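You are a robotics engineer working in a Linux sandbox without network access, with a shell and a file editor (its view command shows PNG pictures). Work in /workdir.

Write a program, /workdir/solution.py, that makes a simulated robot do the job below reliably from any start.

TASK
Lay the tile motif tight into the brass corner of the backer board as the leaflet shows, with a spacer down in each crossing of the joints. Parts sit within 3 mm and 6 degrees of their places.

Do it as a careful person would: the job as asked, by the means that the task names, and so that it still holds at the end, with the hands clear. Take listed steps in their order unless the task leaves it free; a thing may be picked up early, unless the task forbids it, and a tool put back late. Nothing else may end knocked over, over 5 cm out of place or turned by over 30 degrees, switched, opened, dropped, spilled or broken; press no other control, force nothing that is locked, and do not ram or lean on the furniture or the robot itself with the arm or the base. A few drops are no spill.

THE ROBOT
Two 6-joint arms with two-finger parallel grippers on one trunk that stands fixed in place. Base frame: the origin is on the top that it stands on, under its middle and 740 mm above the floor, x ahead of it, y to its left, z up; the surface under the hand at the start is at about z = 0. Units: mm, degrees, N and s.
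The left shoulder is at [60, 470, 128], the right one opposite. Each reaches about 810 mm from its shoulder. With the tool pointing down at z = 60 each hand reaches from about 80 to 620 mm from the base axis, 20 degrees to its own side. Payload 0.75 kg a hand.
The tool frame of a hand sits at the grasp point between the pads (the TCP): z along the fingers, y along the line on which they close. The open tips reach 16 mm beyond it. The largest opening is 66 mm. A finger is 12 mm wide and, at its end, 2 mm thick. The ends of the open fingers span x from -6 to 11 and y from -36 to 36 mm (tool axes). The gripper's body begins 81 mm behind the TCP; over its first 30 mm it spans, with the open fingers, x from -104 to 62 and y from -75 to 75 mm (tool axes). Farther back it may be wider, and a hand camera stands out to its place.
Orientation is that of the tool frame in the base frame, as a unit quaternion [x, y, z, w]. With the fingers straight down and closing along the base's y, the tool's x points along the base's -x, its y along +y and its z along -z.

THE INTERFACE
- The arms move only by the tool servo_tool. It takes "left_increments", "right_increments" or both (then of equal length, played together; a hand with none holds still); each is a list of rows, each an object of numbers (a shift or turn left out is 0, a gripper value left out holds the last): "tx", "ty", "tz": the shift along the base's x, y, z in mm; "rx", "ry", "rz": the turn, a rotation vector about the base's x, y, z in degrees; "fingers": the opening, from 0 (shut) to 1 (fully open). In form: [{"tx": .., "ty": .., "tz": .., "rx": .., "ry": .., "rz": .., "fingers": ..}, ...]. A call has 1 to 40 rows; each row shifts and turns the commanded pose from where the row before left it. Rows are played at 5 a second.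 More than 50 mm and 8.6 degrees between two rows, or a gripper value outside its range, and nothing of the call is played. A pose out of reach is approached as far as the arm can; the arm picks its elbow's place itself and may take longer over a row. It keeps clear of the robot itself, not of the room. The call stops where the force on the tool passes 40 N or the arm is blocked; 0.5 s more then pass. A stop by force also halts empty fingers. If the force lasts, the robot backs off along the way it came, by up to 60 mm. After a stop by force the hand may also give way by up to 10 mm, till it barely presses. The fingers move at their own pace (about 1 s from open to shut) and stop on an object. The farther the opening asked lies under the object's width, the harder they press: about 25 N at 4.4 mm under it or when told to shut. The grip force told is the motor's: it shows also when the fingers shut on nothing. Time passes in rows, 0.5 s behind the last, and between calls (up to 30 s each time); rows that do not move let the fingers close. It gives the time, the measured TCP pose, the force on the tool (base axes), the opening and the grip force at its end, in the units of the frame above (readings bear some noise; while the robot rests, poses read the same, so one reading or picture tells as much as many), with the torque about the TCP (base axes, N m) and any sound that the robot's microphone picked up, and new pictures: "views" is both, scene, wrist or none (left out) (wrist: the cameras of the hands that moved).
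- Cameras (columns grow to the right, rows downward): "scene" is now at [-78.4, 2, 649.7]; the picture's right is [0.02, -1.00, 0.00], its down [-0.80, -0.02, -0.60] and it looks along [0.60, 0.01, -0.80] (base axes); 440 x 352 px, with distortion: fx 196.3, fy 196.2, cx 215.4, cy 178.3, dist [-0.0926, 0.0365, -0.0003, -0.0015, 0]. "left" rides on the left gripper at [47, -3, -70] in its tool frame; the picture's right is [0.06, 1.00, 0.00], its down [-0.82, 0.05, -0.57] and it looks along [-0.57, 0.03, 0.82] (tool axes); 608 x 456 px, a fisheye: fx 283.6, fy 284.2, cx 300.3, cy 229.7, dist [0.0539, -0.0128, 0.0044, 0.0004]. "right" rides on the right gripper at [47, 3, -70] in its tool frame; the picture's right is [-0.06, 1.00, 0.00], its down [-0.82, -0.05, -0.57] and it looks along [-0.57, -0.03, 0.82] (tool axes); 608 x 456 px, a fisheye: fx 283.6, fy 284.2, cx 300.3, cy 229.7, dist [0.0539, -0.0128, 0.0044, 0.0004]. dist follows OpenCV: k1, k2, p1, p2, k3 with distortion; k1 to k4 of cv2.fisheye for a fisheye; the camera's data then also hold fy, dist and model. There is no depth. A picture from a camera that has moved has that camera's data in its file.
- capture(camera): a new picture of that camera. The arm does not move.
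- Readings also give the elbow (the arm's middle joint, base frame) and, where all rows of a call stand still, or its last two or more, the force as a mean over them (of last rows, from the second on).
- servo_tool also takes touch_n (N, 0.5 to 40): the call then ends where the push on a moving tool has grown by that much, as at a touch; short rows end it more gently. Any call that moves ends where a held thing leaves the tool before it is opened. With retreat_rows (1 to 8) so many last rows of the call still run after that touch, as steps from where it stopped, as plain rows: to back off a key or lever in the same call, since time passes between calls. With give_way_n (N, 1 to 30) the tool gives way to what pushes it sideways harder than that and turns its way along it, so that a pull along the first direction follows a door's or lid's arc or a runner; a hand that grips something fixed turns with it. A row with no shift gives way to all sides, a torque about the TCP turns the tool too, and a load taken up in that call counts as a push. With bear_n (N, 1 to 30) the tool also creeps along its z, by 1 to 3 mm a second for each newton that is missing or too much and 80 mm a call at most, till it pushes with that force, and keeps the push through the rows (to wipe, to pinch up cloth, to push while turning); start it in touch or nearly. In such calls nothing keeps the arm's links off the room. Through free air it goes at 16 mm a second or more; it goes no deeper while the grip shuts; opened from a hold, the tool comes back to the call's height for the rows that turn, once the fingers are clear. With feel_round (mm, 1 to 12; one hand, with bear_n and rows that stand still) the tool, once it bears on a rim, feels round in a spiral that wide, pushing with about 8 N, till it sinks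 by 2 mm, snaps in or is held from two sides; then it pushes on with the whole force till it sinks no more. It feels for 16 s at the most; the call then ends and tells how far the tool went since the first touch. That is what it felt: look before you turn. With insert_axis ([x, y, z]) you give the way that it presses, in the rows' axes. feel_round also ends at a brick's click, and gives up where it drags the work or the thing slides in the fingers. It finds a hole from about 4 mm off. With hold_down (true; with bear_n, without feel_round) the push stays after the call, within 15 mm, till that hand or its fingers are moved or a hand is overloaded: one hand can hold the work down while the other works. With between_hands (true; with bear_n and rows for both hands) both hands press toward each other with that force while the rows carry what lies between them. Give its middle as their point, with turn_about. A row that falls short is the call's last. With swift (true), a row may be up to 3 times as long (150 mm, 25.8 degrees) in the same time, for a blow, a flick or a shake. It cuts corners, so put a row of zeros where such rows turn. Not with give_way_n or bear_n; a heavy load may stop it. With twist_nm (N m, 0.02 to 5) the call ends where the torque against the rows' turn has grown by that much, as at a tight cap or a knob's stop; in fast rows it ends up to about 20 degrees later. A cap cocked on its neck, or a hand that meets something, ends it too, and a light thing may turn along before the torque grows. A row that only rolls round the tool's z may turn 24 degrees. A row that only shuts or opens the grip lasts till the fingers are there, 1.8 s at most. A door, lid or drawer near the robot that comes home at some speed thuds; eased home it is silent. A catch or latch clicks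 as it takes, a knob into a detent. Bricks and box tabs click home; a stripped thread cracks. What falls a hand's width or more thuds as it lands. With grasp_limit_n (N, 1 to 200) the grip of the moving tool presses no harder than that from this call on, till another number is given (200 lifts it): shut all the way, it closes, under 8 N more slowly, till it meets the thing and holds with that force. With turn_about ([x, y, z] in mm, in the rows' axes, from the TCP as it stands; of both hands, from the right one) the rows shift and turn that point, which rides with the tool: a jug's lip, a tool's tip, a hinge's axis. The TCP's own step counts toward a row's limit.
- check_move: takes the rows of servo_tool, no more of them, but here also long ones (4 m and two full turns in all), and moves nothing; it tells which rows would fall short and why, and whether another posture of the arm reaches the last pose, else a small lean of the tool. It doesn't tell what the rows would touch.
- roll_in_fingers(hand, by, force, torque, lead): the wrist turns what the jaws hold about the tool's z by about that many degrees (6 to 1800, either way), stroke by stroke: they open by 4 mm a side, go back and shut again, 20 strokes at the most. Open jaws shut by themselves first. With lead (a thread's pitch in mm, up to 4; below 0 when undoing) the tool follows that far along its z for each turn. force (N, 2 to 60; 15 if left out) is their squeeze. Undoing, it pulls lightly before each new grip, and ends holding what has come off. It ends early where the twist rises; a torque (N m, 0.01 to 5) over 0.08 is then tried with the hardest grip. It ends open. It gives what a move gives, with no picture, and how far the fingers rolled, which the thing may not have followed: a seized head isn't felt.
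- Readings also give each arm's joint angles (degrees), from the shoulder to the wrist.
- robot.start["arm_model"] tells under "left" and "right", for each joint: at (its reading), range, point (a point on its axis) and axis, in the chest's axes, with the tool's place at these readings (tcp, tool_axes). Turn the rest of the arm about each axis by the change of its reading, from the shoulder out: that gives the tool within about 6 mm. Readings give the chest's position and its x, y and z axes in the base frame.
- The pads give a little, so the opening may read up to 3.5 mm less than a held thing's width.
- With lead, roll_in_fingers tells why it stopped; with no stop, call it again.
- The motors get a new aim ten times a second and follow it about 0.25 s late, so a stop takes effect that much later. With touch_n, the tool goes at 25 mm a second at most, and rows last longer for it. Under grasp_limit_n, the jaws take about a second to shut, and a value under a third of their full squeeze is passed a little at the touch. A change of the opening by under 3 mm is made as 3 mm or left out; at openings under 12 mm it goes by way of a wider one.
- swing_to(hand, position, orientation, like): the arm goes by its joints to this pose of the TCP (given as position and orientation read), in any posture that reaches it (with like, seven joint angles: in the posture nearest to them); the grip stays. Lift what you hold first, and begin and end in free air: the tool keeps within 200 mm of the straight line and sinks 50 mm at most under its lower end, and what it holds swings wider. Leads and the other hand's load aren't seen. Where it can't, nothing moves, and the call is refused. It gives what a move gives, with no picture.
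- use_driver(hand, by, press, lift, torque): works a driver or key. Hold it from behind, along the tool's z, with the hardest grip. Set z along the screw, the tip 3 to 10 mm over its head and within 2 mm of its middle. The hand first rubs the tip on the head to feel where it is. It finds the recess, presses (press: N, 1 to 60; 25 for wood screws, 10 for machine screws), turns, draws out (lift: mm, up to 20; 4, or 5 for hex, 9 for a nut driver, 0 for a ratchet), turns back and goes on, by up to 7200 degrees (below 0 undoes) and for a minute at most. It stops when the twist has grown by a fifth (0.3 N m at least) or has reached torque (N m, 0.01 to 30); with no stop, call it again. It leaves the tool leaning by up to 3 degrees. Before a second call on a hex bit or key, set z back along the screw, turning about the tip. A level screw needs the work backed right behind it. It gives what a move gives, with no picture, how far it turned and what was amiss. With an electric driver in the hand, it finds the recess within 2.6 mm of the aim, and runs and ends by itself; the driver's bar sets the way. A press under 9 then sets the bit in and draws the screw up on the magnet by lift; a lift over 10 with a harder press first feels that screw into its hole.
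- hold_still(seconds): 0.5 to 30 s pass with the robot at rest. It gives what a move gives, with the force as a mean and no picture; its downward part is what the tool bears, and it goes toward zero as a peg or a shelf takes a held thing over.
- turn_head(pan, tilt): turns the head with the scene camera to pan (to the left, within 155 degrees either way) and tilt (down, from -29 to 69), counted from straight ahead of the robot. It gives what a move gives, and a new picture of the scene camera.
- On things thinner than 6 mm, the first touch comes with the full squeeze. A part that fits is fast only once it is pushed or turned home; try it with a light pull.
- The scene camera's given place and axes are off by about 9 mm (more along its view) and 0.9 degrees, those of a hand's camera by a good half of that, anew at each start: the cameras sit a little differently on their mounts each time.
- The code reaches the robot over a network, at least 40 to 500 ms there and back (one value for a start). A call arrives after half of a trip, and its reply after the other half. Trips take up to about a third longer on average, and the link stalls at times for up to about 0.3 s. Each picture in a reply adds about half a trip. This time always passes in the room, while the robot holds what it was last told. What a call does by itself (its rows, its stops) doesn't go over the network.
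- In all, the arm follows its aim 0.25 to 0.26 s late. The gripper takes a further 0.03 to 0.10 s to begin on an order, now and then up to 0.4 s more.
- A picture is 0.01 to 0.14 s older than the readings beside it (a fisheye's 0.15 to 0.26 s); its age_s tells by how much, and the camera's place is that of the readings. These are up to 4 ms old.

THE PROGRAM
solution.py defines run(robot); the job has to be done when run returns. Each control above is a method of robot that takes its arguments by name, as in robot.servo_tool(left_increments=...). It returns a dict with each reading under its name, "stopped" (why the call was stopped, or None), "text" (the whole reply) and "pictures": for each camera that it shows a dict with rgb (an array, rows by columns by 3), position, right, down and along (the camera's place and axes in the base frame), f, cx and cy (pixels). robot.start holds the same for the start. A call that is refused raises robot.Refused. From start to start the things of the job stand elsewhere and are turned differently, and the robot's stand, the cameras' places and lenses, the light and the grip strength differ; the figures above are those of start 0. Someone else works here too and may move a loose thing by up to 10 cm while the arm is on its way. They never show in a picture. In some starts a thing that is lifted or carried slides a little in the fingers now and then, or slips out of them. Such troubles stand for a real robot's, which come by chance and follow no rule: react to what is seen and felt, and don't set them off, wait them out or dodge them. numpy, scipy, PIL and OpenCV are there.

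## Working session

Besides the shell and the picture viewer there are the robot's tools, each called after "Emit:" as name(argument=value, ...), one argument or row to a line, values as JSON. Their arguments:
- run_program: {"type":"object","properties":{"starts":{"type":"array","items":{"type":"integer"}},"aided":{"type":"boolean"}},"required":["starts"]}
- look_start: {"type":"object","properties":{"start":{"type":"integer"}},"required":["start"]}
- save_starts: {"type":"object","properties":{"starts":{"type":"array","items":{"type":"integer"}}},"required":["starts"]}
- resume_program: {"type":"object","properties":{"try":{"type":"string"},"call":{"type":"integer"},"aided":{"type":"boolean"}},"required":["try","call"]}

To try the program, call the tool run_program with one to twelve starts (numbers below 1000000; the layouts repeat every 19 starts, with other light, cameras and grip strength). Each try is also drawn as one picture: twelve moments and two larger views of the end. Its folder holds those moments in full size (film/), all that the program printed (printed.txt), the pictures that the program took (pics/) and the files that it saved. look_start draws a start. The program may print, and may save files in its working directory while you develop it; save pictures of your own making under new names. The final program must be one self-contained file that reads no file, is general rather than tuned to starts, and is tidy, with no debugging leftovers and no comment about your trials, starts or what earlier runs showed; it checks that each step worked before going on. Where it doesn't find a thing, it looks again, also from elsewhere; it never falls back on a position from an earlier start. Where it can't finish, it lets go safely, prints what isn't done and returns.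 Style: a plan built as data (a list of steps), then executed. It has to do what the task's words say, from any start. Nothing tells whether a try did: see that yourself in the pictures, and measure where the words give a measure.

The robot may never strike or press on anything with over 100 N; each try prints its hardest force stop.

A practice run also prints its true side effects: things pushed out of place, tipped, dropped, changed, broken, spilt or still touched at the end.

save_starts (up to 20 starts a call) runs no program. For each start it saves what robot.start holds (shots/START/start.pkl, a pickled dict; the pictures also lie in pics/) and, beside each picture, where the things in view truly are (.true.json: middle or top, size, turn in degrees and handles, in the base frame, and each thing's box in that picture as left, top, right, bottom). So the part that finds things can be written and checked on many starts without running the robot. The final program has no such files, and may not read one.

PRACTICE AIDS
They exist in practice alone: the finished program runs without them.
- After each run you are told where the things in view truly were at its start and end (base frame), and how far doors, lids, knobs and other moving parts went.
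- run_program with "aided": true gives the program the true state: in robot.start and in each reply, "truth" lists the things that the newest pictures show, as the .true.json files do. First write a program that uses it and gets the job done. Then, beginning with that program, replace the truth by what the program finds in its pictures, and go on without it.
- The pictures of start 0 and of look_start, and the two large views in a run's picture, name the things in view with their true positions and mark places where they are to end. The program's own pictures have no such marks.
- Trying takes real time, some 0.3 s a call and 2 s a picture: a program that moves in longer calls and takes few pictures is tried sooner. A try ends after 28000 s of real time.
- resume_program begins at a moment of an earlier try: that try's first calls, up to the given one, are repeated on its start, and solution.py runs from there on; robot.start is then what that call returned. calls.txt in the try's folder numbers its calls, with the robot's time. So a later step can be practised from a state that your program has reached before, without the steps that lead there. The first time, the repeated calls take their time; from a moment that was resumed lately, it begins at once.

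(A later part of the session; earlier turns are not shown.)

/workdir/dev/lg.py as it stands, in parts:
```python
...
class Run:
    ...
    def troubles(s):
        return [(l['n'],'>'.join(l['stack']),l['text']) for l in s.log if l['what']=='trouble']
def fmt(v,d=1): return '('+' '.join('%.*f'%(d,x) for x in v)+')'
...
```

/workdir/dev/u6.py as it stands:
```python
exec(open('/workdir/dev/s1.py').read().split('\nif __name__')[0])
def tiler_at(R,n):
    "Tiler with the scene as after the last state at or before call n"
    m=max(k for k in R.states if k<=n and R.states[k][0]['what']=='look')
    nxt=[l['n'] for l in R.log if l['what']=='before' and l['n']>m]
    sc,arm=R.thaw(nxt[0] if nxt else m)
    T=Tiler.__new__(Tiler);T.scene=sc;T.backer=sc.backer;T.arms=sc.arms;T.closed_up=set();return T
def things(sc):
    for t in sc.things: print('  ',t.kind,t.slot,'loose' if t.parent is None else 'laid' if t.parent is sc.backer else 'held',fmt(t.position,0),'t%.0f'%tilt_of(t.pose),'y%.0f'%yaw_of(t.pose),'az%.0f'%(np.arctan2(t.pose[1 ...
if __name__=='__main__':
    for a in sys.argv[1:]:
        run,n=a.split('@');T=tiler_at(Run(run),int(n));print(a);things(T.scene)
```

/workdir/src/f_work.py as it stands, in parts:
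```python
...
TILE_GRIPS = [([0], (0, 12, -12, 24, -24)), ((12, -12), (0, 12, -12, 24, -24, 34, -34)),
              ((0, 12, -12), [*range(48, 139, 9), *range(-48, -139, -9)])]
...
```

Emit:
run_program(
  starts=[57,58,59,60,61,62,63,64,65,66,67,69],
  aided=true,
)

```text
start 57: the program ran to its end; ended at 581 s after 220 calls; force stops 0; side effects: none; picture: runs/015_start57/film.png
truly, at the start (base frame, mm): backer board middle [302.0, -24.0, 18.0], turned -179.0 degrees; corner tile middle [386.0, 141.0, 16.0], turned 89.0 degrees; plain tile middle [458.0, 307.0, 17.0], turned -79.0 degrees; corner tile middle [377.0, 323.0, 17.0], turned -71.0 degrees; plain tile middle [463.0, 181.0, 17.0], turned 0.0 degrees; plain tile middle [221.0, 225.0, 17.0], turned 34.0 degrees; plain tile middle [264.0, -191.0, 29.0], turned -89.0 degrees; corner tile middle [224.0, 369.0, 17.0], turned 86.0 degrees; plain tile middle [266.0, -351.0, 29.0], turned -89.0 degrees; corner tile middle [265.0, -271.0, 29.0], turned 1.0 degrees; tile spacer middle [367.0, -219.0, 29.0], turned -89.0 degrees; tile spacer middle [408.0, -398.0, 13.0], turned -128.0 degrees; tile spacer middle [489.0, -240.0, 13.0], turned -134.0 degrees; tile spacer middle [448.0, -318.0, 29.0], turned -89.0 degrees; spacer parts board middle [335.0, -270.0, 12.0], turned -89.0 degrees; tile parts board middle [332.0, 258.0, 6.0], turned -90.0 degrees
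truly, at the end (base frame, mm): backer board middle [302.0, -24.0, 18.0], turned -179.0 degrees; corner tile middle [249.0, -79.0, 31.0], turned 91.0 degrees; plain tile middle [458.0, 307.0, 17.0], turned -79.0 degrees; corner tile middle [377.0, 323.0, 17.0], turned -71.0 degrees; plain tile middle [463.0, 181.0, 17.0], turned 0.0 degrees; plain tile middle [302.0, -25.0, 31.0], turned -89.0 degrees; plain tile middle [355.0, -24.0, 31.0], turned 0.0 degrees; corner tile middle [224.0, 369.0, 17.0], turned 86.0 degrees; plain tile middle [303.0, -78.0, 31.0], turned 1.0 degrees; corner tile middle [356.0, -76.0, 31.0], turned -179.0 degrees; tile spacer middle [367.0, -219.0, 29.0], turned -89.0 degrees; tile spacer middle [408.0, -398.0, 13.0], turned -128.0 degrees; tile spacer middle [448.0, -318.0, 29.0], turned -89.0 degrees; spacer parts board middle [336.0, -270.0, 12.0], turned -89.0 degrees; tile parts board middle [332.0, 258.0, 6.0], turned -90.0 degrees; cabinet jack lifting plate middle [200.0, 750.0, 142.0], slid to -0.0 (shut 0.0, open 200.0)
truly, parts that move: cabinet jack lifting plate slides from 0 (shut) to 200 (open) mm: -0 at the start, -0 to -0 on the way, -0 at the end; cabinet jack release button slides from 0 (shut) to 3 (open) mm: -0 at the start, -0 to -0 on the way, -0 at the end
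drop 20 rail [358. -74.  -0.] 13
lay the corner tile in row 1, column 1: slipped (on purpose)
drop 60 rail [ 236. -113.    0.] 4
lay the teal tile in row 1, column 2: slipped (on purpose)
drop 103 edge [285. 127.  -0.] 8
lay the corner tile in row 1, column 3: slipped (on purpose)
drop 146 turned [ 335. -323.   -0.] 41
lay the blue tile in row 2, column 1: slipped (on purpose)
drop 186 gap [ 272. -149.   -0.] 35
lay the yellow tile in row 2, column 2: slipped (on purpose)
The motif is laid and its spacers are set.

start 58: the program ran to its end; ended at 593 s after 171 calls; force stops 0; side effects: none; picture: runs/015_start58/film.png
truly, at the start (base frame, mm): backer board middle [354.0, -21.0, 18.0], turned -89.0 degrees; corner tile middle [248.0, 354.0, 17.0], turned -2.0 degrees; plain tile middle [395.0, 371.0, 14.0], turned -109.0 degrees; corner tile middle [265.0, 279.0, 17.0], turned 65.0 degrees; plain tile middle [344.0, 157.0, 17.0], turned 137.0 degrees; plain tile middle [437.0, 146.0, 17.0], turned 60.0 degrees; plain tile middle [265.0, -196.0, 29.0], turned -96.0 degrees; corner tile middle [204.0, 198.0, 16.0], turned -107.0 degrees; plain tile middle [248.0, -355.0, 29.0], turned -96.0 degrees; corner tile middle [257.0, -276.0, 29.0], turned -6.0 degrees; tile spacer middle [364.0, -237.0, 29.0], turned -96.0 degrees; tile spacer middle [353.0, -336.0, 29.0], turned -96.0 degrees; tile spacer middle [443.0, -246.0, 29.0], turned -96.0 degrees; tile spacer middle [482.0, -305.0, 13.0], turned 19.0 degrees; tile parts board middle [348.0, 243.0, 6.0], turned -88.0 degrees; spacer parts board middle [326.0, -283.0, 12.0], turned -96.0 degrees
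truly, at the end (base frame, mm): backer board middle [354.0, -21.0, 18.0], turned -89.0 degrees; corner tile middle [406.0, 33.0, 31.0], turned -89.0 degrees; plain tile middle [395.0, 371.0, 14.0], turned -109.0 degrees; corner tile middle [483.0, 70.0, 18.0], turned -178.0 degrees; plain tile middle [344.0, 157.0, 17.0], turned 137.0 degrees; plain tile middle [437.0, 146.0, 17.0], turned 60.0 degrees; plain tile middle [265.0, -196.0, 29.0], turned -96.0 degrees; corner tile middle [204.0, 198.0, 16.0], turned -107.0 degrees; plain tile middle [407.0, -20.0, 31.0], turned 1.0 degrees; corner tile middle [230.0, -95.0, 20.0], turned -179.0 degrees; tile spacer middle [364.0, -237.0, 29.0], turned -96.0 degrees; tile spacer middle [353.0, -336.0, 29.0], turned -96.0 degrees; tile spacer middle [443.0, -245.0, 29.0], turned -96.0 degrees; tile spacer middle [482.0, -305.0, 13.0], turned 19.0 degrees; spacer parts board middle [326.0, -283.0, 12.0], turned -96.0 degrees; tile parts board middle [348.0, 243.0, 6.0], turned -88.0 degrees
truly, parts that move: cabinet jack release button slides from 0 (shut) to 3 (open) mm: -0 at the start, -0 to -0 on the way, -0 at the end
drop 19 rail [446.  63.   0.] 19
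lay the corner tile in row 1, column 1: slipped (on purpose)
drop 61 turned [ 388. -314.    0.] 59
lay the teal tile in row 1, column 2: slipped (on purpose)
drop 104 edge [232. -90.  -0.] 4
lay the corner tile in row 1, column 3: slipped (on purpose)
lay the corner tile in row 1, column 3: no hand can take a corner tile
lay the corner tile in row 1, column 3: a corner part is not where it was
lay the corner tile in row 1, column 3: no hand can take a corner tile
lay the corner tile in row 1, column 3: no hand can take a corner tile
lay the corner tile in row 1, column 3: no hand can take a corner tile
lay the corner tile in row 1, column 3: no hand can take a corner tile
Not done: lay the corner tile in row 1, column 3; lay the blue tile in row 2, column 1; lay the yellow tile in row 2, column 2

start 59: the program ran to its end; ended at 751 s after 285 calls; force stops 0; side effects: none; picture: runs/015_start59/film.png
truly, at the start (base frame, mm): backer board middle [340.0, -15.0, 18.0], turned -90.0 degrees; corner tile middle [440.0, 200.0, 17.0], turned -90.0 degrees; plain tile middle [457.0, 275.0, 17.0], turned 123.0 degrees; corner tile middle [262.0, 371.0, 14.0], turned -43.0 degrees; plain tile middle [319.0, 168.0, 17.0], turned -132.0 degrees; plain tile middle [248.0, 268.0, 17.0], turned 151.0 degrees; plain tile middle [218.0, -266.0, 29.0], turned -72.0 degrees; corner tile middle [220.0, 143.0, 17.0], turned -51.0 degrees; plain tile middle [267.0, -418.0, 29.0], turned -72.0 degrees; corner tile middle [242.0, -342.0, 29.0], turned 18.0 degrees; tile spacer middle [324.0, -263.0, 29.0], turned -72.0 degrees; tile spacer middle [355.0, -359.0, 29.0], turned -72.0 degrees; tile spacer middle [401.0, -239.0, 29.0], turned -72.0 degrees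; tile spacer middle [472.0, -424.0, 13.0], turned -50.0 degrees; spacer parts board middle [309.0, -321.0, 12.0], turned -72.0 degrees; tile parts board middle [350.0, 245.0, 6.0], turned -90.0 degrees
truly, at the end (base frame, mm): backer board middle [340.0, -15.0, 18.0], turned -90.0 degrees; corner tile middle [201.0, 224.0, 14.0], turned -99.0 degrees; plain tile middle [457.0, 275.0, 17.0], turned 123.0 degrees; corner tile middle [393.0, 38.0, 31.0], turned -90.0 degrees; plain tile middle [339.0, 38.0, 31.0], turned 0.0 degrees; plain tile middle [340.0, -16.0, 31.0], turned 90.0 degrees; plain tile middle [218.0, -266.0, 29.0], turned -72.0 degrees; corner tile middle [214.0, 148.0, 17.0], turned -51.0 degrees; plain tile middle [393.0, -15.0, 31.0], turned -180.0 degrees; corner tile middle [393.0, -69.0, 31.0], turned -180.0 degrees; tile spacer middle [324.0, -263.0, 29.0], turned -72.0 degrees; tile spacer middle [355.0, -359.0, 29.0], turned -72.0 degrees; tile spacer middle [401.0, -239.0, 29.0], turned -72.0 degrees; tile spacer middle [472.0, -424.0, 13.0], turned -50.0 degrees; spacer parts board middle [309.0, -321.0, 12.0], turned -72.0 degrees; tile parts board middle [350.0, 245.0, 6.0], turned -90.0 degrees
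drop 19 gap [285. 100.   0.] 31
lay the corner tile in row 1, column 1: slipped (on purpose)
drop 60 edge [ 278. -466.   -0.] 3
lay the teal tile in row 1, column 2: slipped (on purpose)
lay the corner tile in row 1, column 3: a corner part is not where it was
drop 147 stack [251. 253.   0.] 28
lay the corner tile in row 1, column 3: slipped (on purpose)
drop 192 turned [307. 292.   0.] 33
lay the blue tile in row 2, column 1: slipped (on purpose)
drop 243 rail [434.  62.  -0.] 10
lay the yellow tile in row 2, column 2: slipped (on purpose)
The motif is laid and its spacers are set.

start 60: the program ran to its end; ended at 712 s after 267 calls; force stops 0; side effects: none; picture: runs/015_start60/film.png
truly, at the start (base frame, mm): backer board middle [306.0, 43.0, 18.0], turned -95.0 degrees; corner tile middle [384.0, 272.0, 17.0], turned 21.0 degrees; plain tile middle [389.0, 420.0, 14.0], turned 177.0 degrees; corner tile middle [295.0, 385.0, 17.0], turned 101.0 degrees; plain tile middle [228.0, 233.0, 17.0], turned -102.0 degrees; plain tile middle [153.0, 268.0, 15.0], turned -170.0 degrees; plain tile middle [217.0, -146.0, 29.0], turned -88.0 degrees; corner tile middle [375.0, 347.0, 17.0], turned 2.0 degrees; plain tile middle [222.0, -305.0, 29.0], turned -88.0 degrees; corner tile middle [219.0, -226.0, 29.0], turned 2.0 degrees; tile spacer middle [320.0, -172.0, 29.0], turned -88.0 degrees; tile spacer middle [323.0, -272.0, 29.0], turned -88.0 degrees; tile spacer middle [400.0, -170.0, 29.0], turned -88.0 degrees; tile spacer middle [403.0, -270.0, 29.0], turned -88.0 degrees; spacer parts board middle [289.0, -223.0, 12.0], turned -88.0 degrees; tile parts board middle [300.0, 295.0, 6.0], turned -90.0 degrees
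truly, at the end (base frame, mm): backer board middle [306.0, 43.0, 18.0], turned -95.0 degrees; corner tile middle [384.0, 271.0, 17.0], turned 21.0 degrees; plain tile middle [358.0, 39.0, 31.0], turned 176.0 degrees; corner tile middle [363.0, 92.0, 31.0], turned -95.0 degrees; plain tile middle [310.0, 96.0, 31.0], turned 175.0 degrees; plain tile middle [305.0, 43.0, 31.0], turned 85.0 degrees; plain tile middle [217.0, -146.0, 29.0], turned -88.0 degrees; corner tile middle [231.0, -91.0, 18.0], turned -178.0 degrees; plain tile middle [222.0, -306.0, 29.0], turned -88.0 degrees; corner tile middle [354.0, -15.0, 31.0], turned 175.0 degrees; tile spacer middle [320.0, -172.0, 29.0], turned -88.0 degrees; tile spacer middle [323.0, -272.0, 29.0], turned -88.0 degrees; tile spacer middle [400.0, -170.0, 29.0], turned -88.0 degrees; tile spacer middle [403.0, -270.0, 29.0], turned -88.0 degrees; tile parts board middle [300.0, 294.0, 6.0], turned -90.0 degrees; spacer parts board middle [289.0, -223.0, 12.0], turned -88.0 degrees
drop 34 rail [388.  38.  -0.] 19
lay the corner tile in row 1, column 1: slipped (on purpose)
drop 76 rail [363.  21.  -0.] 10
lay the teal tile in row 1, column 2: slipped (on purpose)
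lay the corner tile in row 1, column 3: a corner part is not where it was
drop 144 edge [227. -99.   0.] 10
lay the corner tile in row 1, column 3: slipped (on purpose)
drop 185 stack [368. 258.   0.] 8
lay the blue tile in row 2, column 1: slipped (on purpose)
drop 228 turned [277. 266.  -0.] 36
lay the yellow tile in row 2, column 2: slipped (on purpose)
The motif is laid and its spacers are set.

start 61: the program ran to its end; ended at 596 s after 234 calls; force stops 0; side effects: none; picture: runs/015_start61/film.png
truly, at the start (base frame, mm): backer board middle [318.0, -81.0, 18.0], turned -89.0 degrees; corner tile middle [434.0, 197.0, 17.0], turned -17.0 degrees; plain tile middle [470.0, 315.0, 15.0], turned 84.0 degrees; corner tile middle [359.0, 275.0, 17.0], turned -81.0 degrees; plain tile middle [313.0, 181.0, 17.0], turned 75.0 degrees; plain tile middle [270.0, 319.0, 17.0], turned 136.0 degrees; plain tile middle [280.0, -245.0, 29.0], turned -90.0 degrees; corner tile middle [205.0, 142.0, 17.0], turned -42.0 degrees; plain tile middle [280.0, -405.0, 29.0], turned -90.0 degrees; corner tile middle [280.0, -325.0, 29.0], turned 0.0 degrees; tile spacer middle [382.0, -275.0, 29.0], turned -90.0 degrees; tile spacer middle [381.0, -453.0, 12.0], turned 56.0 degrees; tile spacer middle [571.0, -422.0, 10.0], turned 91.0 degrees; tile spacer middle [503.0, -332.0, 13.0], turned 125.0 degrees; spacer parts board middle [350.0, -325.0, 12.0], turned -90.0 degrees; cabinet jack pump lever middle [298.0, 700.0, 110.0], turned to -0.0 degrees (shut 0.0, open 10.0)
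truly, at the end (base frame, mm): backer board middle [318.0, -81.0, 18.0], turned -89.0 degrees; corner tile middle [370.0, -27.0, 31.0], turned -89.0 degrees; plain tile middle [471.0, 315.0, 15.0], turned 85.0 degrees; corner tile middle [360.0, 275.0, 17.0], turned -81.0 degrees; plain tile middle [317.0, -28.0, 31.0], turned 1.0 degrees; plain tile middle [318.0, -81.0, 31.0], turned -179.0 degrees; plain tile middle [280.0, -245.0, 29.0], turned -90.0 degrees; corner tile middle [373.0, -135.0, 31.0], turned -179.0 degrees; plain tile middle [372.0, -80.0, 31.0], turned -179.0 degrees; corner tile middle [280.0, -325.0, 29.0], turned 0.0 degrees; tile spacer middle [382.0, -275.0, 29.0], turned -90.0 degrees; tile spacer middle [381.0, -453.0, 12.0], turned 56.0 degrees; tile spacer middle [571.0, -422.0, 10.0], turned 91.0 degrees; tile spacer middle [503.0, -332.0, 13.0], turned 125.0 degrees; spacer parts board middle [350.0, -325.0, 12.0], turned -90.0 degrees; tile parts board middle [344.0, 202.0, 6.0], turned -94.0 degrees
truly, parts that move: cabinet jack pump lever turns from 0 (shut) to 10 (open) degrees: -0 at the start, -0 to -0 on the way, -0 at the end; cabinet jack lifting plate slides from 0 (shut) to 200 (open) mm: -0 at the start, -0 to -0 on the way, -0 at the end; cabinet jack release button slides from 0 (shut) to 3 (open) mm: -0 at the start, -0 to -0 on the way, -0 at the end
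drop 19 stack [302. 202.   0.] 10
lay the corner tile in row 1, column 1: slipped (on purpose)
drop 59 rail [ 383. -129.   -0.] 13
lay the teal tile in row 1, column 2: slipped (on purpose)
drop 99 gap [ 276. -205.    0.] 26
lay the corner tile in row 1, column 3: slipped (on purpose)
drop 141 turned [360. 160.   0.] 37
lay the blue tile in row 2, column 1: slipped (on purpose)
drop 185 edge [292.  84.  -0.] 23
lay the yellow tile in row 2, column 2: slipped (on purpose)
The motif is laid and its spacers are set.

start 62: the program ran to its end; ended at 859 s after 315 calls; force stops 0; side effects: none; picture: runs/015_start62/film.png
truly, at the start (base frame, mm): backer board middle [322.0, -6.0, 18.0], turned -87.0 degrees; corner tile middle [392.0, 217.0, 17.0], turned -88.0 degrees; plain tile middle [238.0, 176.0, 17.0], turned 20.0 degrees; corner tile middle [309.0, 343.0, 17.0], turned 66.0 degrees; plain tile middle [321.0, 196.0, 17.0], turned -176.0 degrees; plain tile middle [201.0, 274.0, 15.0], turned -36.0 degrees; plain tile middle [209.0, -223.0, 29.0], turned -79.0 degrees; corner tile middle [396.0, 370.0, 14.0], turned 106.0 degrees; plain tile middle [238.0, -380.0, 29.0], turned -79.0 degrees; corner tile middle [223.0, -302.0, 29.0], turned 11.0 degrees; tile spacer middle [315.0, -234.0, 29.0], turned -79.0 degrees; tile spacer middle [333.0, -332.0, 29.0], turned -79.0 degrees; tile spacer middle [464.0, -227.0, 12.0], turned -15.0 degrees; tile spacer middle [412.0, -317.0, 29.0], turned -79.0 degrees; tile parts board middle [350.0, 245.0, 6.0], turned -90.0 degrees; spacer parts board middle [292.0, -289.0, 12.0], turned -79.0 degrees
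truly, at the end (base frame, mm): backer board middle [322.0, -6.0, 18.0], turned -87.0 degrees; corner tile middle [392.0, 217.0, 17.0], turned -88.0 degrees; plain tile middle [375.0, -4.0, 31.0], turned 93.0 degrees; corner tile middle [373.0, 49.0, 31.0], turned -87.0 degrees; plain tile middle [319.0, 47.0, 31.0], turned -87.0 degrees; plain tile middle [322.0, -7.0, 31.0], turned -177.0 degrees; plain tile middle [209.0, -223.0, 29.0], turned -79.0 degrees; corner tile middle [397.0, 371.0, 14.0], turned 101.0 degrees; plain tile middle [238.0, -380.0, 29.0], turned -79.0 degrees; corner tile middle [378.0, -58.0, 31.0], turned -177.0 degrees; tile spacer middle [315.0, -234.0, 29.0], turned -79.0 degrees; tile spacer middle [333.0, -332.0, 29.0], turned -79.0 degrees; tile spacer middle [464.0, -227.0, 12.0], turned -15.0 degrees; tile spacer middle [412.0, -317.0, 29.0], turned -79.0 degrees; spacer parts board middle [293.0, -289.0, 12.0], turned -79.0 degrees; tile parts board middle [350.0, 245.0, 6.0], turned -90.0 degrees
drop 19 stack [395. 195.   0.] 4
lay the corner tile in row 1, column 1: slipped (on purpose)
drop 58 stack [171. 293.   0.] 22
lay the teal tile in row 1, column 2: slipped (on purpose)
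drop 103 edge [ 451. -312.    0.] 13
lay the corner tile in row 1, column 3: slipped (on purpose)
lay the corner tile in row 1, column 3: no hand can take a corner tile
lay the corner tile in row 1, column 3: there is no place to put a corner part down
lay the corner tile in row 1, column 3: no hand can take a corner tile
lay the corner tile in row 1, column 3: no hand can take a corner tile
lay the corner tile in row 1, column 3: a corner tile does not lie as it did
drop 237 stack [218. 254.   0.] 9
lay the blue tile in row 2, column 1: slipped (on purpose)
drop 276 edge [371. 368.   0.] 11
lay the yellow tile in row 2, column 2: slipped (on purpose)
The motif is laid and its spacers are set.

start 63: the program ran to its end; ended at 1172 s after 427 calls; force stops 0; side effects: none; picture: runs/015_start63/film.png
truly, at the start (base frame, mm): backer board middle [278.0, 23.0, 18.0], turned -179.0 degrees; corner tile middle [390.0, 215.0, 17.0], turned 170.0 degrees; plain tile middle [378.0, 366.0, 17.0], turned 25.0 degrees; corner tile middle [305.0, 340.0, 17.0], turned -90.0 degrees; plain tile middle [314.0, 261.0, 17.0], turned 149.0 degrees; plain tile middle [249.0, 175.0, 15.0], turned -89.0 degrees; plain tile middle [211.0, -146.0, 29.0], turned -88.0 degrees; corner tile middle [157.0, 265.0, 16.0], turned -131.0 degrees; plain tile middle [215.0, -306.0, 29.0], turned -88.0 degrees; corner tile middle [213.0, -226.0, 29.0], turned 2.0 degrees; tile spacer middle [314.0, -173.0, 29.0], turned -88.0 degrees; tile spacer middle [369.0, -392.0, 10.0], turned -171.0 degrees; tile spacer middle [394.0, -171.0, 29.0], turned -88.0 degrees; tile spacer middle [440.0, -231.0, 13.0], turned 130.0 degrees; spacer parts board middle [283.0,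 -224.0, 12.0], turned -88.0 degrees; tile parts board middle [300.0, 295.0, 6.0], turned -90.0 degrees
truly, at the end (base frame, mm): backer board middle [278.0, 23.0, 18.0], turned -179.0 degrees; corner tile middle [226.0, -32.0, 31.0], turned 91.0 degrees; plain tile middle [384.0, 364.0, 17.0], turned 25.0 degrees; corner tile middle [208.0, 56.0, 31.0], turned -29.0 degrees; plain tile middle [331.0, 24.0, 31.0], turned 91.0 degrees; plain tile middle [245.0, -31.0, 41.0], turned -6.0 degrees; plain tile middle [211.0, -146.0, 29.0], turned -88.0 degrees; corner tile middle [157.0, 265.0, 15.0], turned -131.0 degrees; plain tile middle [279.0, -30.0, 31.0], turned -89.0 degrees; corner tile middle [332.0, -29.0, 31.0], turned -179.0 degrees; tile spacer middle [314.0, -173.0, 29.0], turned -88.0 degrees; tile spacer middle [369.0, -392.0, 10.0], turned -171.0 degrees; tile spacer middle [394.0, -171.0, 29.0], turned -88.0 degrees; tile parts board middle [305.0, 294.0, 6.0], turned -90.0 degrees; spacer parts board middle [283.0, -224.0, 12.0], turned -88.0 degrees; tile leaflet middle [565.0, 420.0, 133.0], turned -90.0 degrees
drop 20 rail [302. -52.  -0.] 3
lay the corner tile in row 1, column 1: slipped (on purpose)
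drop 60 stack [ 417. -211.    0.] 13
lay the teal tile in row 1, column 2: slipped (on purpose)
drop 111 rail [208. -80.  -0.] 17
lay the corner tile in row 1, column 3: slipped (on purpose)
lay the corner tile in row 1, column 3: the right arm stopped short: stopped in row 6 (right hand): the held thing left the tool; the commanded pose is now the measured one
lay the corner tile in row 1, column 3: the right arm stopped short: stopped in row 14 (right hand): the held thing left the tool; the commanded pose is now the measured one
lay the corner tile in row 1, column 3: a corner part does not get to its place
drop 226 stack [129. 271.   0.] 4
lay the blue tile in row 2, column 1: slipped (on purpose)
drop 283 rail [243. -36.  -0.] 13
lay the yellow tile in row 2, column 2: slipped (on purpose)
lay the corner tile in row 1, column 3: a corner part does not get to its place
lay the corner tile in row 1, column 3: a corner part does not get to its place
lay the corner tile in row 1, column 3: a corner part does not get to its place
Not done: lay the yellow tile in row 2, column 2

start 64: the program ran to its end; ended at 918 s after 342 calls; force stops 0; side effects: none; picture: runs/015_start64/film.png
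truly, at the start (base frame, mm): backer board middle [369.0, -18.0, 18.0], turned -89.0 degrees; corner tile middle [421.0, 372.0, 14.0], turned -158.0 degrees; plain tile middle [425.0, 277.0, 17.0], turned -73.0 degrees; corner tile middle [325.0, 309.0, 17.0], turned -10.0 degrees; plain tile middle [355.0, 200.0, 17.0], turned -90.0 degrees; plain tile middle [219.0, 351.0, 17.0], turned -49.0 degrees; plain tile middle [255.0, -227.0, 29.0], turned -85.0 degrees; corner tile middle [250.0, 224.0, 17.0], turned -92.0 degrees; plain tile middle [268.0, -387.0, 29.0], turned -85.0 degrees; corner tile middle [262.0, -307.0, 29.0], turned 5.0 degrees; tile spacer middle [359.0, -249.0, 29.0], turned -85.0 degrees; tile spacer middle [367.0, -348.0, 29.0], turned -85.0 degrees; tile spacer middle [479.0, -220.0, 13.0], turned 67.0 degrees; tile spacer middle [447.0, -341.0, 29.0], turned -85.0 degrees; spacer parts board middle [331.0, -301.0, 12.0], turned -85.0 degrees; tile parts board middle [350.0, 245.0, 6.0], turned -90.0 degrees
truly, at the end (base frame, mm): backer board middle [369.0, -18.0, 18.0], turned -89.0 degrees; corner tile middle [421.0, 373.0, 14.0], turned -159.0 degrees; plain tile middle [435.0, 281.0, 17.0], turned -73.0 degrees; corner tile middle [424.0, -72.0, 31.0], turned -179.0 degrees; plain tile middle [368.0, 35.0, 31.0], turned 91.0 degrees; plain tile middle [369.0, -18.0, 31.0], turned 91.0 degrees; plain tile middle [255.0, -227.0, 29.0], turned -85.0 degrees; corner tile middle [421.0, 36.0, 31.0], turned -89.0 degrees; plain tile middle [422.0, -18.0, 31.0], turned 91.0 degrees; corner tile middle [262.0, -307.0, 29.0], turned 5.0 degrees; tile spacer middle [359.0, -249.0, 29.0], turned -85.0 degrees; tile spacer middle [368.0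, -348.0, 29.0], turned -85.0 degrees; tile spacer middle [479.0, -220.0, 13.0], turned 67.0 degrees; tile spacer middle [447.0, -341.0, 29.0], turned -92.0 degrees; spacer parts board middle [332.0, -301.0, 12.0], turned -85.0 degrees; tile parts board middle [350.0, 246.0, 6.0], turned -90.0 degrees
drop 19 stack [366. 175.   0.] 21
lay the corner tile in row 1, column 1: slipped (on purpose)
drop 60 edge [ 480. -337.    0.] 18
lay the teal tile in row 1, column 2: slipped (on purpose)
lay the corner tile in row 1, column 3: a corner part is not where it was
drop 150 turned [401. 307.   0.] 70
lay the corner tile in row 1, column 3: slipped (on purpose)
drop 231 stack [230. 338.   0.] 1
lay the blue tile in row 2, column 1: slipped (on purpose)
lay the yellow tile in row 2, column 2: no yellow part is to be seen
drop 304 gap [399. 117.  -0.] 48
lay the yellow tile in row 2, column 2: slipped (on purpose)
The motif is laid and its spacers are set.

start 65: the program ran to its end; ended at 668 s after 249 calls; force stops 0; side effects: none; picture: runs/015_start65/film.png
truly, at the start (base frame, mm): backer board middle [347.0, 47.0, 18.0], turned 91.0 degrees; corner tile middle [449.0, 278.0, 17.0], turned -66.0 degrees; plain tile middle [357.0, 339.0, 17.0], turned -140.0 degrees; corner tile middle [343.0, 419.0, 14.0], turned -4.0 degrees; plain tile middle [458.0, 392.0, 17.0], turned 10.0 degrees; plain tile middle [222.0, 396.0, 17.0], turned -126.0 degrees; plain tile middle [280.0, -145.0, 29.0], turned -90.0 degrees; corner tile middle [272.0, 290.0, 17.0], turned 106.0 degrees; plain tile middle [280.0, -305.0, 29.0], turned -90.0 degrees; corner tile middle [280.0, -225.0, 29.0], turned 0.0 degrees; tile spacer middle [382.0, -175.0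, 29.0], turned -90.0 degrees; tile spacer middle [428.0, -94.0, 13.0], turned 62.0 degrees; tile spacer middle [503.0, -231.0, 13.0], turned 122.0 degrees; tile spacer middle [153.0, -276.0, 10.0], turned -142.0 degrees; tile parts board middle [333.0, 294.0, 6.0], turned -88.0 degrees; spacer parts board middle [350.0, -225.0, 12.0], turned -90.0 degrees
truly, at the end (base frame, mm): backer board middle [346.0, 47.0, 18.0], turned 91.0 degrees; corner tile middle [292.0, 101.0, 31.0], turned 1.0 degrees; plain tile middle [357.0, 339.0, 17.0], turned -140.0 degrees; corner tile middle [342.0, 418.0, 14.0], turned 0.0 degrees; plain tile middle [458.0, 392.0, 17.0], turned 10.0 degrees; plain tile middle [346.0, 48.0, 31.0], turned -180.0 degrees; plain tile middle [348.0, -6.0, 31.0], turned 91.0 degrees; corner tile middle [272.0, 290.0, 17.0], turned 106.0 degrees; plain tile middle [293.0, 47.0, 31.0], turned -180.0 degrees; corner tile middle [294.0, -7.0, 31.0], turned 91.0 degrees; tile spacer middle [382.0, -175.0, 29.0], turned -90.0 degrees; tile spacer middle [428.0, -94.0, 13.0], turned 62.0 degrees; tile spacer middle [153.0, -276.0, 10.0], turned -142.0 degrees; tile parts board middle [333.0, 294.0, 6.0], turned -88.0 degrees; spacer parts board middle [350.0, -225.0, 12.0], turned -90.0 degrees; tile leaflet middle [621.0, 415.0, 133.0], turned -88.0 degrees
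truly, parts that move: cabinet jack release button slides from 0 (shut) to 3 (open) mm: -0 at the start, -0 to -0 on the way, -0 at the end
lay the corner tile in row 1, column 1: a corner part is not where it was
drop 39 edge [220.  38.   0.] 6
lay the corner tile in row 1, column 1: slipped (on purpose)
drop 77 turned [ 356. -269.    0.] 28
lay the teal tile in row 1, column 2: slipped (on purpose)
drop 120 rail [271.  96.   0.] 2
lay the corner tile in row 1, column 3: slipped (on purpose)
drop 165 turned [ 332. -257.    0.] 47
lay the blue tile in row 2, column 1: slipped (on purpose)
drop 206 stack [368. 425.   0.] 9
lay the yellow tile in row 2, column 2: slipped (on purpose)
The motif is laid and its spacers are set.

start 66: the program ran to its end; ended at 837 s after 315 calls; force stops 0; side effects: none; picture: runs/015_start66/film.png
truly, at the start (base frame, mm): backer board middle [286.0, 28.0, 18.0], turned -94.0 degrees; corner tile middle [387.0, 232.0, 17.0], turned 82.0 degrees; plain tile middle [314.0, 418.0, 15.0], turned -36.0 degrees; corner tile middle [286.0, 327.0, 17.0], turned -178.0 degrees; plain tile middle [301.0, 224.0, 17.0], turned 91.0 degrees; plain tile middle [168.0, 317.0, 17.0], turned -101.0 degrees; plain tile middle [230.0, -145.0, 29.0], turned -90.0 degrees; corner tile middle [203.0, 197.0, 17.0], turned -35.0 degrees; plain tile middle [230.0, -305.0, 29.0], turned -90.0 degrees; corner tile middle [230.0, -225.0, 29.0], turned 0.0 degrees; tile spacer middle [164.0, -353.0, 13.0], turned 105.0 degrees; tile spacer middle [467.0, -212.0, 10.0], turned 89.0 degrees; tile spacer middle [307.0, -356.0, 13.0], turned 38.0 degrees; tile spacer middle [453.0, -336.0, 12.0], turned -75.0 degrees; spacer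 parts board middle [300.0, -225.0, 12.0], turned -90.0 degrees; tile parts board middle [300.0, 297.0, 6.0], turned -90.0 degrees
truly, at the end (base frame, mm): backer board middle [286.0, 28.0, 18.0], turned -94.0 degrees; corner tile middle [387.0, 231.0, 17.0], turned 82.0 degrees; plain tile middle [339.0, 24.0, 31.0], turned 86.0 degrees; corner tile middle [286.0, 326.0, 17.0], turned -178.0 degrees; plain tile middle [290.0, 81.0, 31.0], turned 86.0 degrees; plain tile middle [285.0, 28.0, 31.0], turned 86.0 degrees; plain tile middle [230.0, -145.0, 29.0], turned -90.0 degrees; corner tile middle [343.0, 77.0, 31.0], turned -94.0 degrees; plain tile middle [319.0, -307.0, 29.0], turned -87.0 degrees; corner tile middle [335.0, -30.0, 31.0], turned 176.0 degrees; tile spacer middle [164.0, -353.0, 13.0], turned 105.0 degrees; tile spacer middle [467.0, -212.0, 10.0], turned 89.0 degrees; tile spacer middle [307.0, -356.0, 13.0], turned 38.0 degrees; tile spacer middle [453.0, -336.0, 12.0], turned -75.0 degrees; tile parts board middle [300.0, 296.0, 6.0], turned -90.0 degrees; spacer parts board middle [300.0, -225.0, 12.0], turned -90.0 degrees
drop 35 turned [256. 303.   0.] 39
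lay the corner tile in row 1, column 1: slipped (on purpose)
lay the teal tile in row 1, column 2: the left arm stopped short: stopped in row 6 (left hand): the held thing left the tool; the commanded pose is now the measured one
drop 91 turned [367. 301.   0.] 36
lay the teal tile in row 1, column 2: slipped (on purpose)
drop 132 turned [ 242. -187.    0.] 41
lay the corner tile in row 1, column 3: slipped (on purpose)
drop 172 edge [180.  69.  -0.] 8
lay the blue tile in row 2, column 1: slipped (on purpose)
lay the blue tile in row 2, column 1: a blue part is not where it was
lay the blue tile in row 2, column 1: a blue part has turned too far in the fingers
drop 258 edge [151. 238.  -0.] 1
lay the yellow tile in row 2, column 2: slipped (on purpose)
lay the yellow tile in row 2, column 2: the left arm stopped short: stopped in row 6 (left hand): the held thing left the tool; the commanded pose is now the measured one
The motif is laid and its spacers are set.

start 67: the program ran to its end; ended at 693 s after 252 calls; force stops 0; side effects: none; picture: runs/015_start67/film.png
truly, at the start (base frame, mm): backer board middle [302.0, -13.0, 18.0], turned -86.0 degrees; corner tile middle [329.0, 369.0, 15.0], turned 112.0 degrees; plain tile middle [209.0, 209.0, 17.0], turned 82.0 degrees; corner tile middle [406.0, 366.0, 16.0], turned 95.0 degrees; plain tile middle [290.0, 287.0, 17.0], turned -94.0 degrees; plain tile middle [160.0, 313.0, 17.0], turned 29.0 degrees; plain tile middle [230.0, -195.0, 29.0], turned -90.0 degrees; corner tile middle [379.0, 158.0, 17.0], turned 170.0 degrees; plain tile middle [230.0, -355.0, 29.0], turned -90.0 degrees; corner tile middle [230.0, -275.0, 29.0], turned 0.0 degrees; tile spacer middle [476.0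, -372.0, 10.0], turned -134.0 degrees; tile spacer middle [398.0, -414.0, 10.0], turned 97.0 degrees; tile spacer middle [412.0, -225.0, 29.0], turned -90.0 degrees; tile spacer middle [356.0, -424.0, 10.0], turned -14.0 degrees; spacer parts board middle [300.0, -275.0, 12.0], turned -90.0 degrees; tile parts board middle [299.0, 246.0, 6.0], turned -89.0 degrees
truly, at the end (base frame, mm): backer board middle [302.0, -13.0, 18.0], turned -86.0 degrees; corner tile middle [426.0, -42.0, 24.0], turned 131.0 degrees; plain tile middle [211.0, 209.0, 17.0], turned 83.0 degrees; corner tile middle [406.0, 367.0, 16.0], turned 95.0 degrees; plain tile middle [298.0, 40.0, 31.0], turned 4.0 degrees; plain tile middle [302.0, -14.0, 31.0], turned 4.0 degrees; plain tile middle [230.0, -195.0, 29.0], turned -90.0 degrees; corner tile middle [351.0, 43.0, 31.0], turned -86.0 degrees; plain tile middle [355.0, -10.0, 31.0], turned 94.0 degrees; corner tile middle [358.0, -64.0, 31.0], turned -177.0 degrees; tile spacer middle [488.0, -406.0, 10.0], turned 141.0 degrees; tile spacer middle [398.0, -414.0, 10.0], turned 97.0 degrees; tile spacer middle [412.0, -225.0, 29.0], turned -90.0 degrees; tile spacer middle [356.0, -424.0, 10.0], turned -14.0 degrees; spacer parts board middle [300.0, -275.0, 12.0], turned -90.0 degrees; tile parts board middle [299.0, 246.0, 6.0], turned -89.0 degrees
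drop 19 rail [396. -35.   0.] 26
lay the corner tile in row 1, column 1: slipped (on purpose)
lay the teal tile in row 1, column 2: a teal part is not where it was
drop 77 edge [ 450. -347.    0.] 15
lay the teal tile in row 1, column 2: slipped (on purpose)
drop 119 gap [306. 125.   0.] 35
lay the corner tile in row 1, column 3: slipped (on purpose)
drop 169 stack [227. 231.   0.] 9
lay the blue tile in row 2, column 1: slipped (on purpose)
drop 213 edge [150. 203.  -0.] 15
lay the yellow tile in row 2, column 2: slipped (on purpose)
The motif is laid and its spacers are set.

start 69: the program ran to its end; ended at 764 s after 270 calls; force stops 0; side effects: none; picture: runs/015_start69/film.png
truly, at the start (base frame, mm): backer board middle [298.0, 19.0, 18.0], turned -89.0 degrees; corner tile middle [349.0, 339.0, 17.0], turned -4.0 degrees; plain tile middle [431.0, 358.0, 17.0], turned 152.0 degrees; corner tile middle [242.0, 195.0, 17.0], turned 73.0 degrees; plain tile middle [322.0, 258.0, 17.0], turned -87.0 degrees; plain tile middle [234.0, 295.0, 17.0], turned 154.0 degrees; plain tile middle [280.0, -145.0, 29.0], turned -90.0 degrees; corner tile middle [280.0, 422.0, 15.0], turned -167.0 degrees; plain tile middle [280.0, -305.0, 29.0], turned -90.0 degrees; corner tile middle [280.0, -225.0, 29.0], turned 0.0 degrees; tile spacer middle [382.0, -175.0, 29.0], turned -90.0 degrees; tile spacer middle [169.0, -158.0, 10.0], turned -42.0 degrees; tile spacer middle [531.0, -245.0, 13.0], turned -140.0 degrees; tile spacer middle [462.0, -275.0, 29.0], turned -90.0 degrees; spacer parts board middle [350.0, -225.0, 12.0], turned -90.0 degrees; tile parts board middle [314.0, 302.0, 6.0], turned -87.0 degrees
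truly, at the end (base frame, mm): backer board middle [298.0, 19.0, 18.0], turned -89.0 degrees; corner tile middle [349.0, 339.0, 17.0], turned -4.0 degrees; plain tile middle [351.0, 20.0, 31.0], turned 91.0 degrees; corner tile middle [350.0, 73.0, 31.0], turned -89.0 degrees; plain tile middle [296.0, 72.0, 31.0], turned -89.0 degrees; plain tile middle [298.0, 19.0, 31.0], turned -179.0 degrees; plain tile middle [280.0, -145.0, 29.0], turned -90.0 degrees; corner tile middle [277.0, 436.0, 12.0], turned -175.0 degrees; plain tile middle [280.0, -305.0, 29.0], turned -90.0 degrees; corner tile middle [352.0, -34.0, 31.0], turned -179.0 degrees; tile spacer middle [382.0, -175.0, 29.0], turned -90.0 degrees; tile spacer middle [119.0, -189.0, 10.0], turned -95.0 degrees; tile spacer middle [462.0, -275.0, 29.0], turned -90.0 degrees; tile parts board middle [314.0, 302.0, 6.0], turned -87.0 degrees; spacer parts board middle [350.0, -225.0, 12.0], turned -90.0 degrees; cabinet jack release button middle [200.0, 764.0, 85.0], slid to -0.0 (shut 0.0, open 3.0)
truly, parts that move: cabinet jack release button slides from 0 (shut) to 3 (open) mm: -0 at the start, -0 to -0 on the way, -0 at the end
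drop 19 rail [334.  16.   0.] 6
lay the corner tile in row 1, column 1: slipped (on purpose)
drop 60 turned [273. 294.   0.] 38
lay the teal tile in row 1, column 2: slipped (on purpose)
drop 103 stack [ 158. -146.    0.] 1
lay the corner tile in row 1, column 3: slipped (on purpose)
drop 158 edge [405. 179.  -0.] 3
lay the blue tile in row 2, column 1: slipped (on purpose)
drop 200 stack [330. 362.   0.] 5
lay the yellow tile in row 2, column 2: slipped (on purpose)
lay the yellow tile in row 2, column 2: a yellow part has turned too far in the fingers
The motif is laid and its spacers are set.
```

```bash
cd /workdir
python3 dev/w9.py 015 | cut -c1-200 | awk '{print $1,$2,$3,$(NF-5),$(NF-4),$(NF-3),$(NF-2),$(NF-1),$NF}' | column -c 200; python3 dev/lg.py tb 015 | grep -v purpose | cut -c1-190
```

```text
58 115 lay_tile (0, 2)>place_tile (0, 2) no hand can take a corner tile
58 127 lay_tile (0, 2)>place_tile (0, 2)>study>find_again a corner part is not where it was
58 137 lay_tile (0, 2)>place_tile (0, 2) no hand can take a corner tile
58 148 lay_tile (0, 2)>place_tile (0, 2) no hand can take a corner tile
58 159 lay_tile (0, 2)>place_tile (0, 2) no hand can take a corner tile
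58 170 lay_tile (0, 2)>place_tile (0, 2) no hand can take a corner tile
59 113 lay_tile (0, 2)>place_tile (0, 2)>take_tile>find_again a corner part is not where it was
60 114 lay_tile (0, 2)>place_tile (0, 2)>study>find_again a corner part is not where it was
62 115 lay_tile (0, 2)>place_tile (0, 2) no hand can take a corner tile
62 132 lay_tile (0, 2)>place_tile (0, 2)>set_down there is no place to put a corner part down
62 149 lay_tile (0, 2)>place_tile (0, 2) no hand can take a corner tile
62 160 lay_tile (0, 2)>place_tile (0, 2) no hand can take a corner tile
62 183 lay_tile (0, 2)>place_tile (0, 2)>take_tile a corner tile does not lie as it did
63 128 lay_tile (0, 2)>place_tile (0, 2)>take_tile>close_on the right arm stopped short: stopped in row 6 (right hand): the held thing left the tool; the commanded pose is now the measured o
63 146 lay_tile (0, 2)>place_tile (0, 2)>carry>travel>cruise the right arm stopped short: stopped in row 14 (right hand): the held thing left the tool; the commanded pose is now the measured
63 174 lay_tile (0, 2)>place_tile (0, 2)>lower a corner part does not get to its place
63 326 lay_tile (0, 2)>place_tile (0, 2)>lower 14 a corner part does not get to its place
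63 373 lay_tile (0, 2)>place_tile (0, 2)>lower 14 a corner part does not get to its place
63 420 lay_tile (0, 2)>place_tile (0, 2)>lower 14 a corner part does not get to its place
64 111 lay_tile (0, 2)>place_tile (0, 2)>take_tile>find_again a corner part is not where it was
64 286 lay_tile (1, 1)>place_tile (1, 1)>choose_tile (1, 1)>at_hand no yellow part is to be seen
65 22 lay_tile (0, 0)>place_tile (0, 0)>take_tile>find_again a corner part is not where it was
66 73 lay_tile (0, 1)>place_tile (0, 1)>take_tile>close_on the left arm stopped short: stopped in row 6 (left hand): the held thing left the tool; the commanded pose is now the measured one
66 186 lay_tile (1, 0)>place_tile (1, 0)>take_tile>find_again a blue part is not where it was
66 204 lay_tile (1, 0)>place_tile (1, 0)>lower 14 a blue part has turned too far in the fingers
66 274 lay_tile (1, 1)>place_tile (1, 1)>take_tile>close_on the left arm stopped short: stopped in row 6 (left hand): the held thing left the tool; the commanded pose is now the measured one
67 60 lay_tile (0, 1)>place_tile (0, 1)>take_tile>find_again a teal part is not where it was
69 228 lay_tile (1, 1)>place_tile (1, 1)>lower 14 a yellow part has turned too far in the fingersbash: column: command not found
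```

```bash
cd /workdir; cat > dev/y7.py <<'E'
# landings after drops
exec(open('/workdir/dev/lg.py').read().split('if __name__')[0])
for d in sorted(d for r in sys.argv[1:] for d in glob.glob('/workdir/runs/%s_start*'%r)):
    R=Run(d.split('/')[-1]);out=[]
    for n,stack,text in R.troubles():
        if 'left the tool' not in text and 'slipped' not in text: continue
        c=R.calls[n];side='left' if 'left_increments' in c['kw'] else 'right';p=np.array(c['r'][side+'_position'])
        before={tuple(t['centre']) for k in R.calls if k<n for t in R.calls[k]['r'].get('truth') or []}
        new=[t for k in R.calls if n<=k<n+14 for t in R.calls[k]['r'].get('truth') or [] if t['name'].endswith(' tile') and np.linalg.norm(np.array(t['centre'])[:2]-p[:2])<130]
        new=[t for t in new if min(np.linalg.norm(np.array(b)-t['centre']) for b in before)>2.5] or sorted(new,key=lambda t:np.linalg.norm(np.array(t['centre'])-p))
        new=sorted(new,key=lambda t:np.linalg.norm(np.array(t['centre'])[:2]-p[:2]))
        out+=['%d%st%d'%(n,fmt(t['centre'],0),t['tilt']) for t in new[:1]]
    print(d.split('start')[1],*out)
E
python3 dev/y7.py 015; python3 dev/u6.py 015:58@116 015:62@116 015:63@284 015:63@300
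```

```text
57 20(353 -71 37)t13 60(231 -131 34)t27 103(283 126 13)t15 146(349 -295 29)t0 186(271 -157 30)t2
58 19(483 70 18)t34 61(393 -286 29)t0 104(230 -95 20)t39
59 19(270 123 16)t152 60(266 -479 17)t32 147(201 224 14)t19 192(291 297 22)t12 243(422 60 41)t0
60 34(429 34 20)t41 76(366 22 38)t12 144(231 -91 18)t32 185(356 249 24)t16 228(287 250 17)t0
61 19(306 218 24)t17 59(385 -125 38)t13 99(276 -202 36)t10 141(356 163 17)t0 185(291 74 12)t16
62 19(398 187 26)t16 58(170 294 16)t18 103(502 -314 5)t180 237(225 249 26)t15 276(351 391 13)t20
63 20(309 -50 40)t15 60(418 -206 29)t0 111(211 -81 38)t15 128(211 -80 38)t15 146(213 -42 37)t14 226(122 289 15)t24 283(243 -30 41)t0
64 19(434 172 17)t180 60(498 -334 19)t25 150(411 290 27)t0 231(230 333 27)t0 304(402 108 20)t39
65 39(212 42 19)t27 77(362 -277 29)t0 120(281 103 38)t13 165(309 -262 29)t0 206(369 451 13)t19
66 35(236 299 22)t12 73(314 419 15)t17 91(358 295 17)t0 132(219 -190 35)t12 172(165 69 20)t42 258(145 239 14)t14 274(148 240 14)t15
67 19(407 -43 35)t27 77(455 -348 21)t30 119(309 125 15)t24 169(228 255 23)t10 213(149 203 14)t16
69 19(335 20 31)t0 60(287 303 24)t18 103(159 -150 5)t0 158(405 181 13)t20 200(293 391 23)t168
015:58@116
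   corner (0, 0) laid (405 30 36) t0 y-88 az-82 m0.84 156/157
   teal (0, 1) laid (407 -23 36) t0 y92 az-83 m0.92 75/82
   blue None loose (266 -198 34) t0 y83 az-102 m0.84 47/56
   corner None loose (228 -95 21) t39 y-178 az-179 m0.89 99/111
   spacer None loose (351 -336 31) t1 y-110 az-56 m0.94 25/25
   spacer None loose (361 -240 31) t0 y-88 az-27 m0.96 32/32
   spacer None loose (479 -304 9) t43 y5 az-37 m0.92 37/40
   spacer None loose (442 -248 31) t1 y-56 az32 m0.93 23/23
   corner None loose (203 196 20) t23 y-107 az-178 m0.97 75/77
   blue None loose (343 156 22) t0 y48 az-152 m0.96 49/51
   yellow None loose (436 144 22) t0 y60 az-99 m0.88 45/51
   teal None loose (394 370 22) t16 y162 az94 m1.00 58/58
   corner None loose (483 70 25) t35 y-177 az-1 m0.32 24/76
015:62@116
   corner (0, 0) laid (374 50 36) t0 y-87 az27 m0.94 0/0
   teal (0, 1) laid (376 -3 36) t0 y3 az17 m0.97 0/0
   blue None loose (210 -223 34) t0 y11 az22 m0.98 60/61
   teal None loose (240 -380 34) t0 y11 az-67 m0.98 44/45
   spacer None loose (316 -233 24) t1 y-87 az48 m0.95 32/32
   spacer None loose (335 -331 24) t1 y-86 az-47 m0.94 25/25
   spacer None loose (468 -224 9) t44 y93 az-134 m0.84 20/22
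   spacer None loose (413 -317 24) t0 y-88 az-32 m0.92 25/25
   yellow None loose (198 276 21) t21 y-125 az-178 m1.00 60/60
   blue None loose (322 197 22) t0 y4 az-48 m1.00 55/55
   corner None loose (392 219 22) t0 y-87 az-103 m0.97 76/78
   corner None loose (396 373 19) t19 y105 az88 m0.96 66/69
   corner None loose (504 -312 -1) t178 y57 az-154 m0.91 89/98
015:63@284
   spacer None loose (402 -185 31) t1 y-163 az-69 m0.92 26/26
   spacer None loose (384 -178 31) t0 y48 az164 m0.84 21/22
   corner (0, 0) laid (331 -32 36) t0 y-179 az-75 m0.95 96/100
   teal (0, 1) laid (278 -33 36) t0 y-179 az-78 m1.00 48/48
   corner (0, 2) laid (224 -34 36) t0 y91 az-81 m0.93 60/61
   spacer None loose (313 -177 24) t1 y-178 az-82 m0.95 31/31
   spacer None loose (435 -235 9) t44 y50 az6 m0.89 23/24
   spacer None loose (368 -390 12) t116 y63 az-89 m0.86 23/23
   blue None loose (210 -149 34) t0 y1 az-83 m0.94 44/47
   corner None loose (155 263 21) t19 y-133 az-178 m0.73 56/77
   teal None loose (378 363 22) t0 y25 az-133 m1.00 59/59
   corner None loose (305 338 22) t0 y-90 az5 m0.90 65/72
   blue (1, 0) laid (330 21 36) t0 y1 az-80 m0.97 27/29
015:63@300
   spacer None loose (402 -185 31) t1 y-163 az-69 m0.92 26/26
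   spacer None loose (384 -178 31) t0 y48 az164 m0.84 21/22
   corner (0, 0) laid (331 -32 36) t0 y-179 az-76 m0.95 18/31
   teal (0, 1) laid (278 -33 36) t0 y-179 az-79 m1.00 14/18
   blue (1, 0) laid (330 20 36) t0 y1 az-81 m0.97 19/27
   spacer None loose (313 -177 24) t1 y-177 az-94 m0.95 31/31
   spacer None loose (435 -235 9) t45 y52 az6 m0.89 23/24
   spacer None loose (368 -391 12) t116 y63 az-90 m0.86 23/23
   yellow None loose (242 -32 46) t0 y-96 az-125 m0.66 41/62
   blue None loose (210 -149 34) t0 y1 az-88 m0.98 46/47
   corner None loose (155 263 21) t20 y-133 az180 m0.96 74/77
   teal None loose (378 363 22) t0 y25 az-120 m1.00 59/59
   corner None loose (305 337 22) t0 y-90 az-157 m0.97 78/80
```

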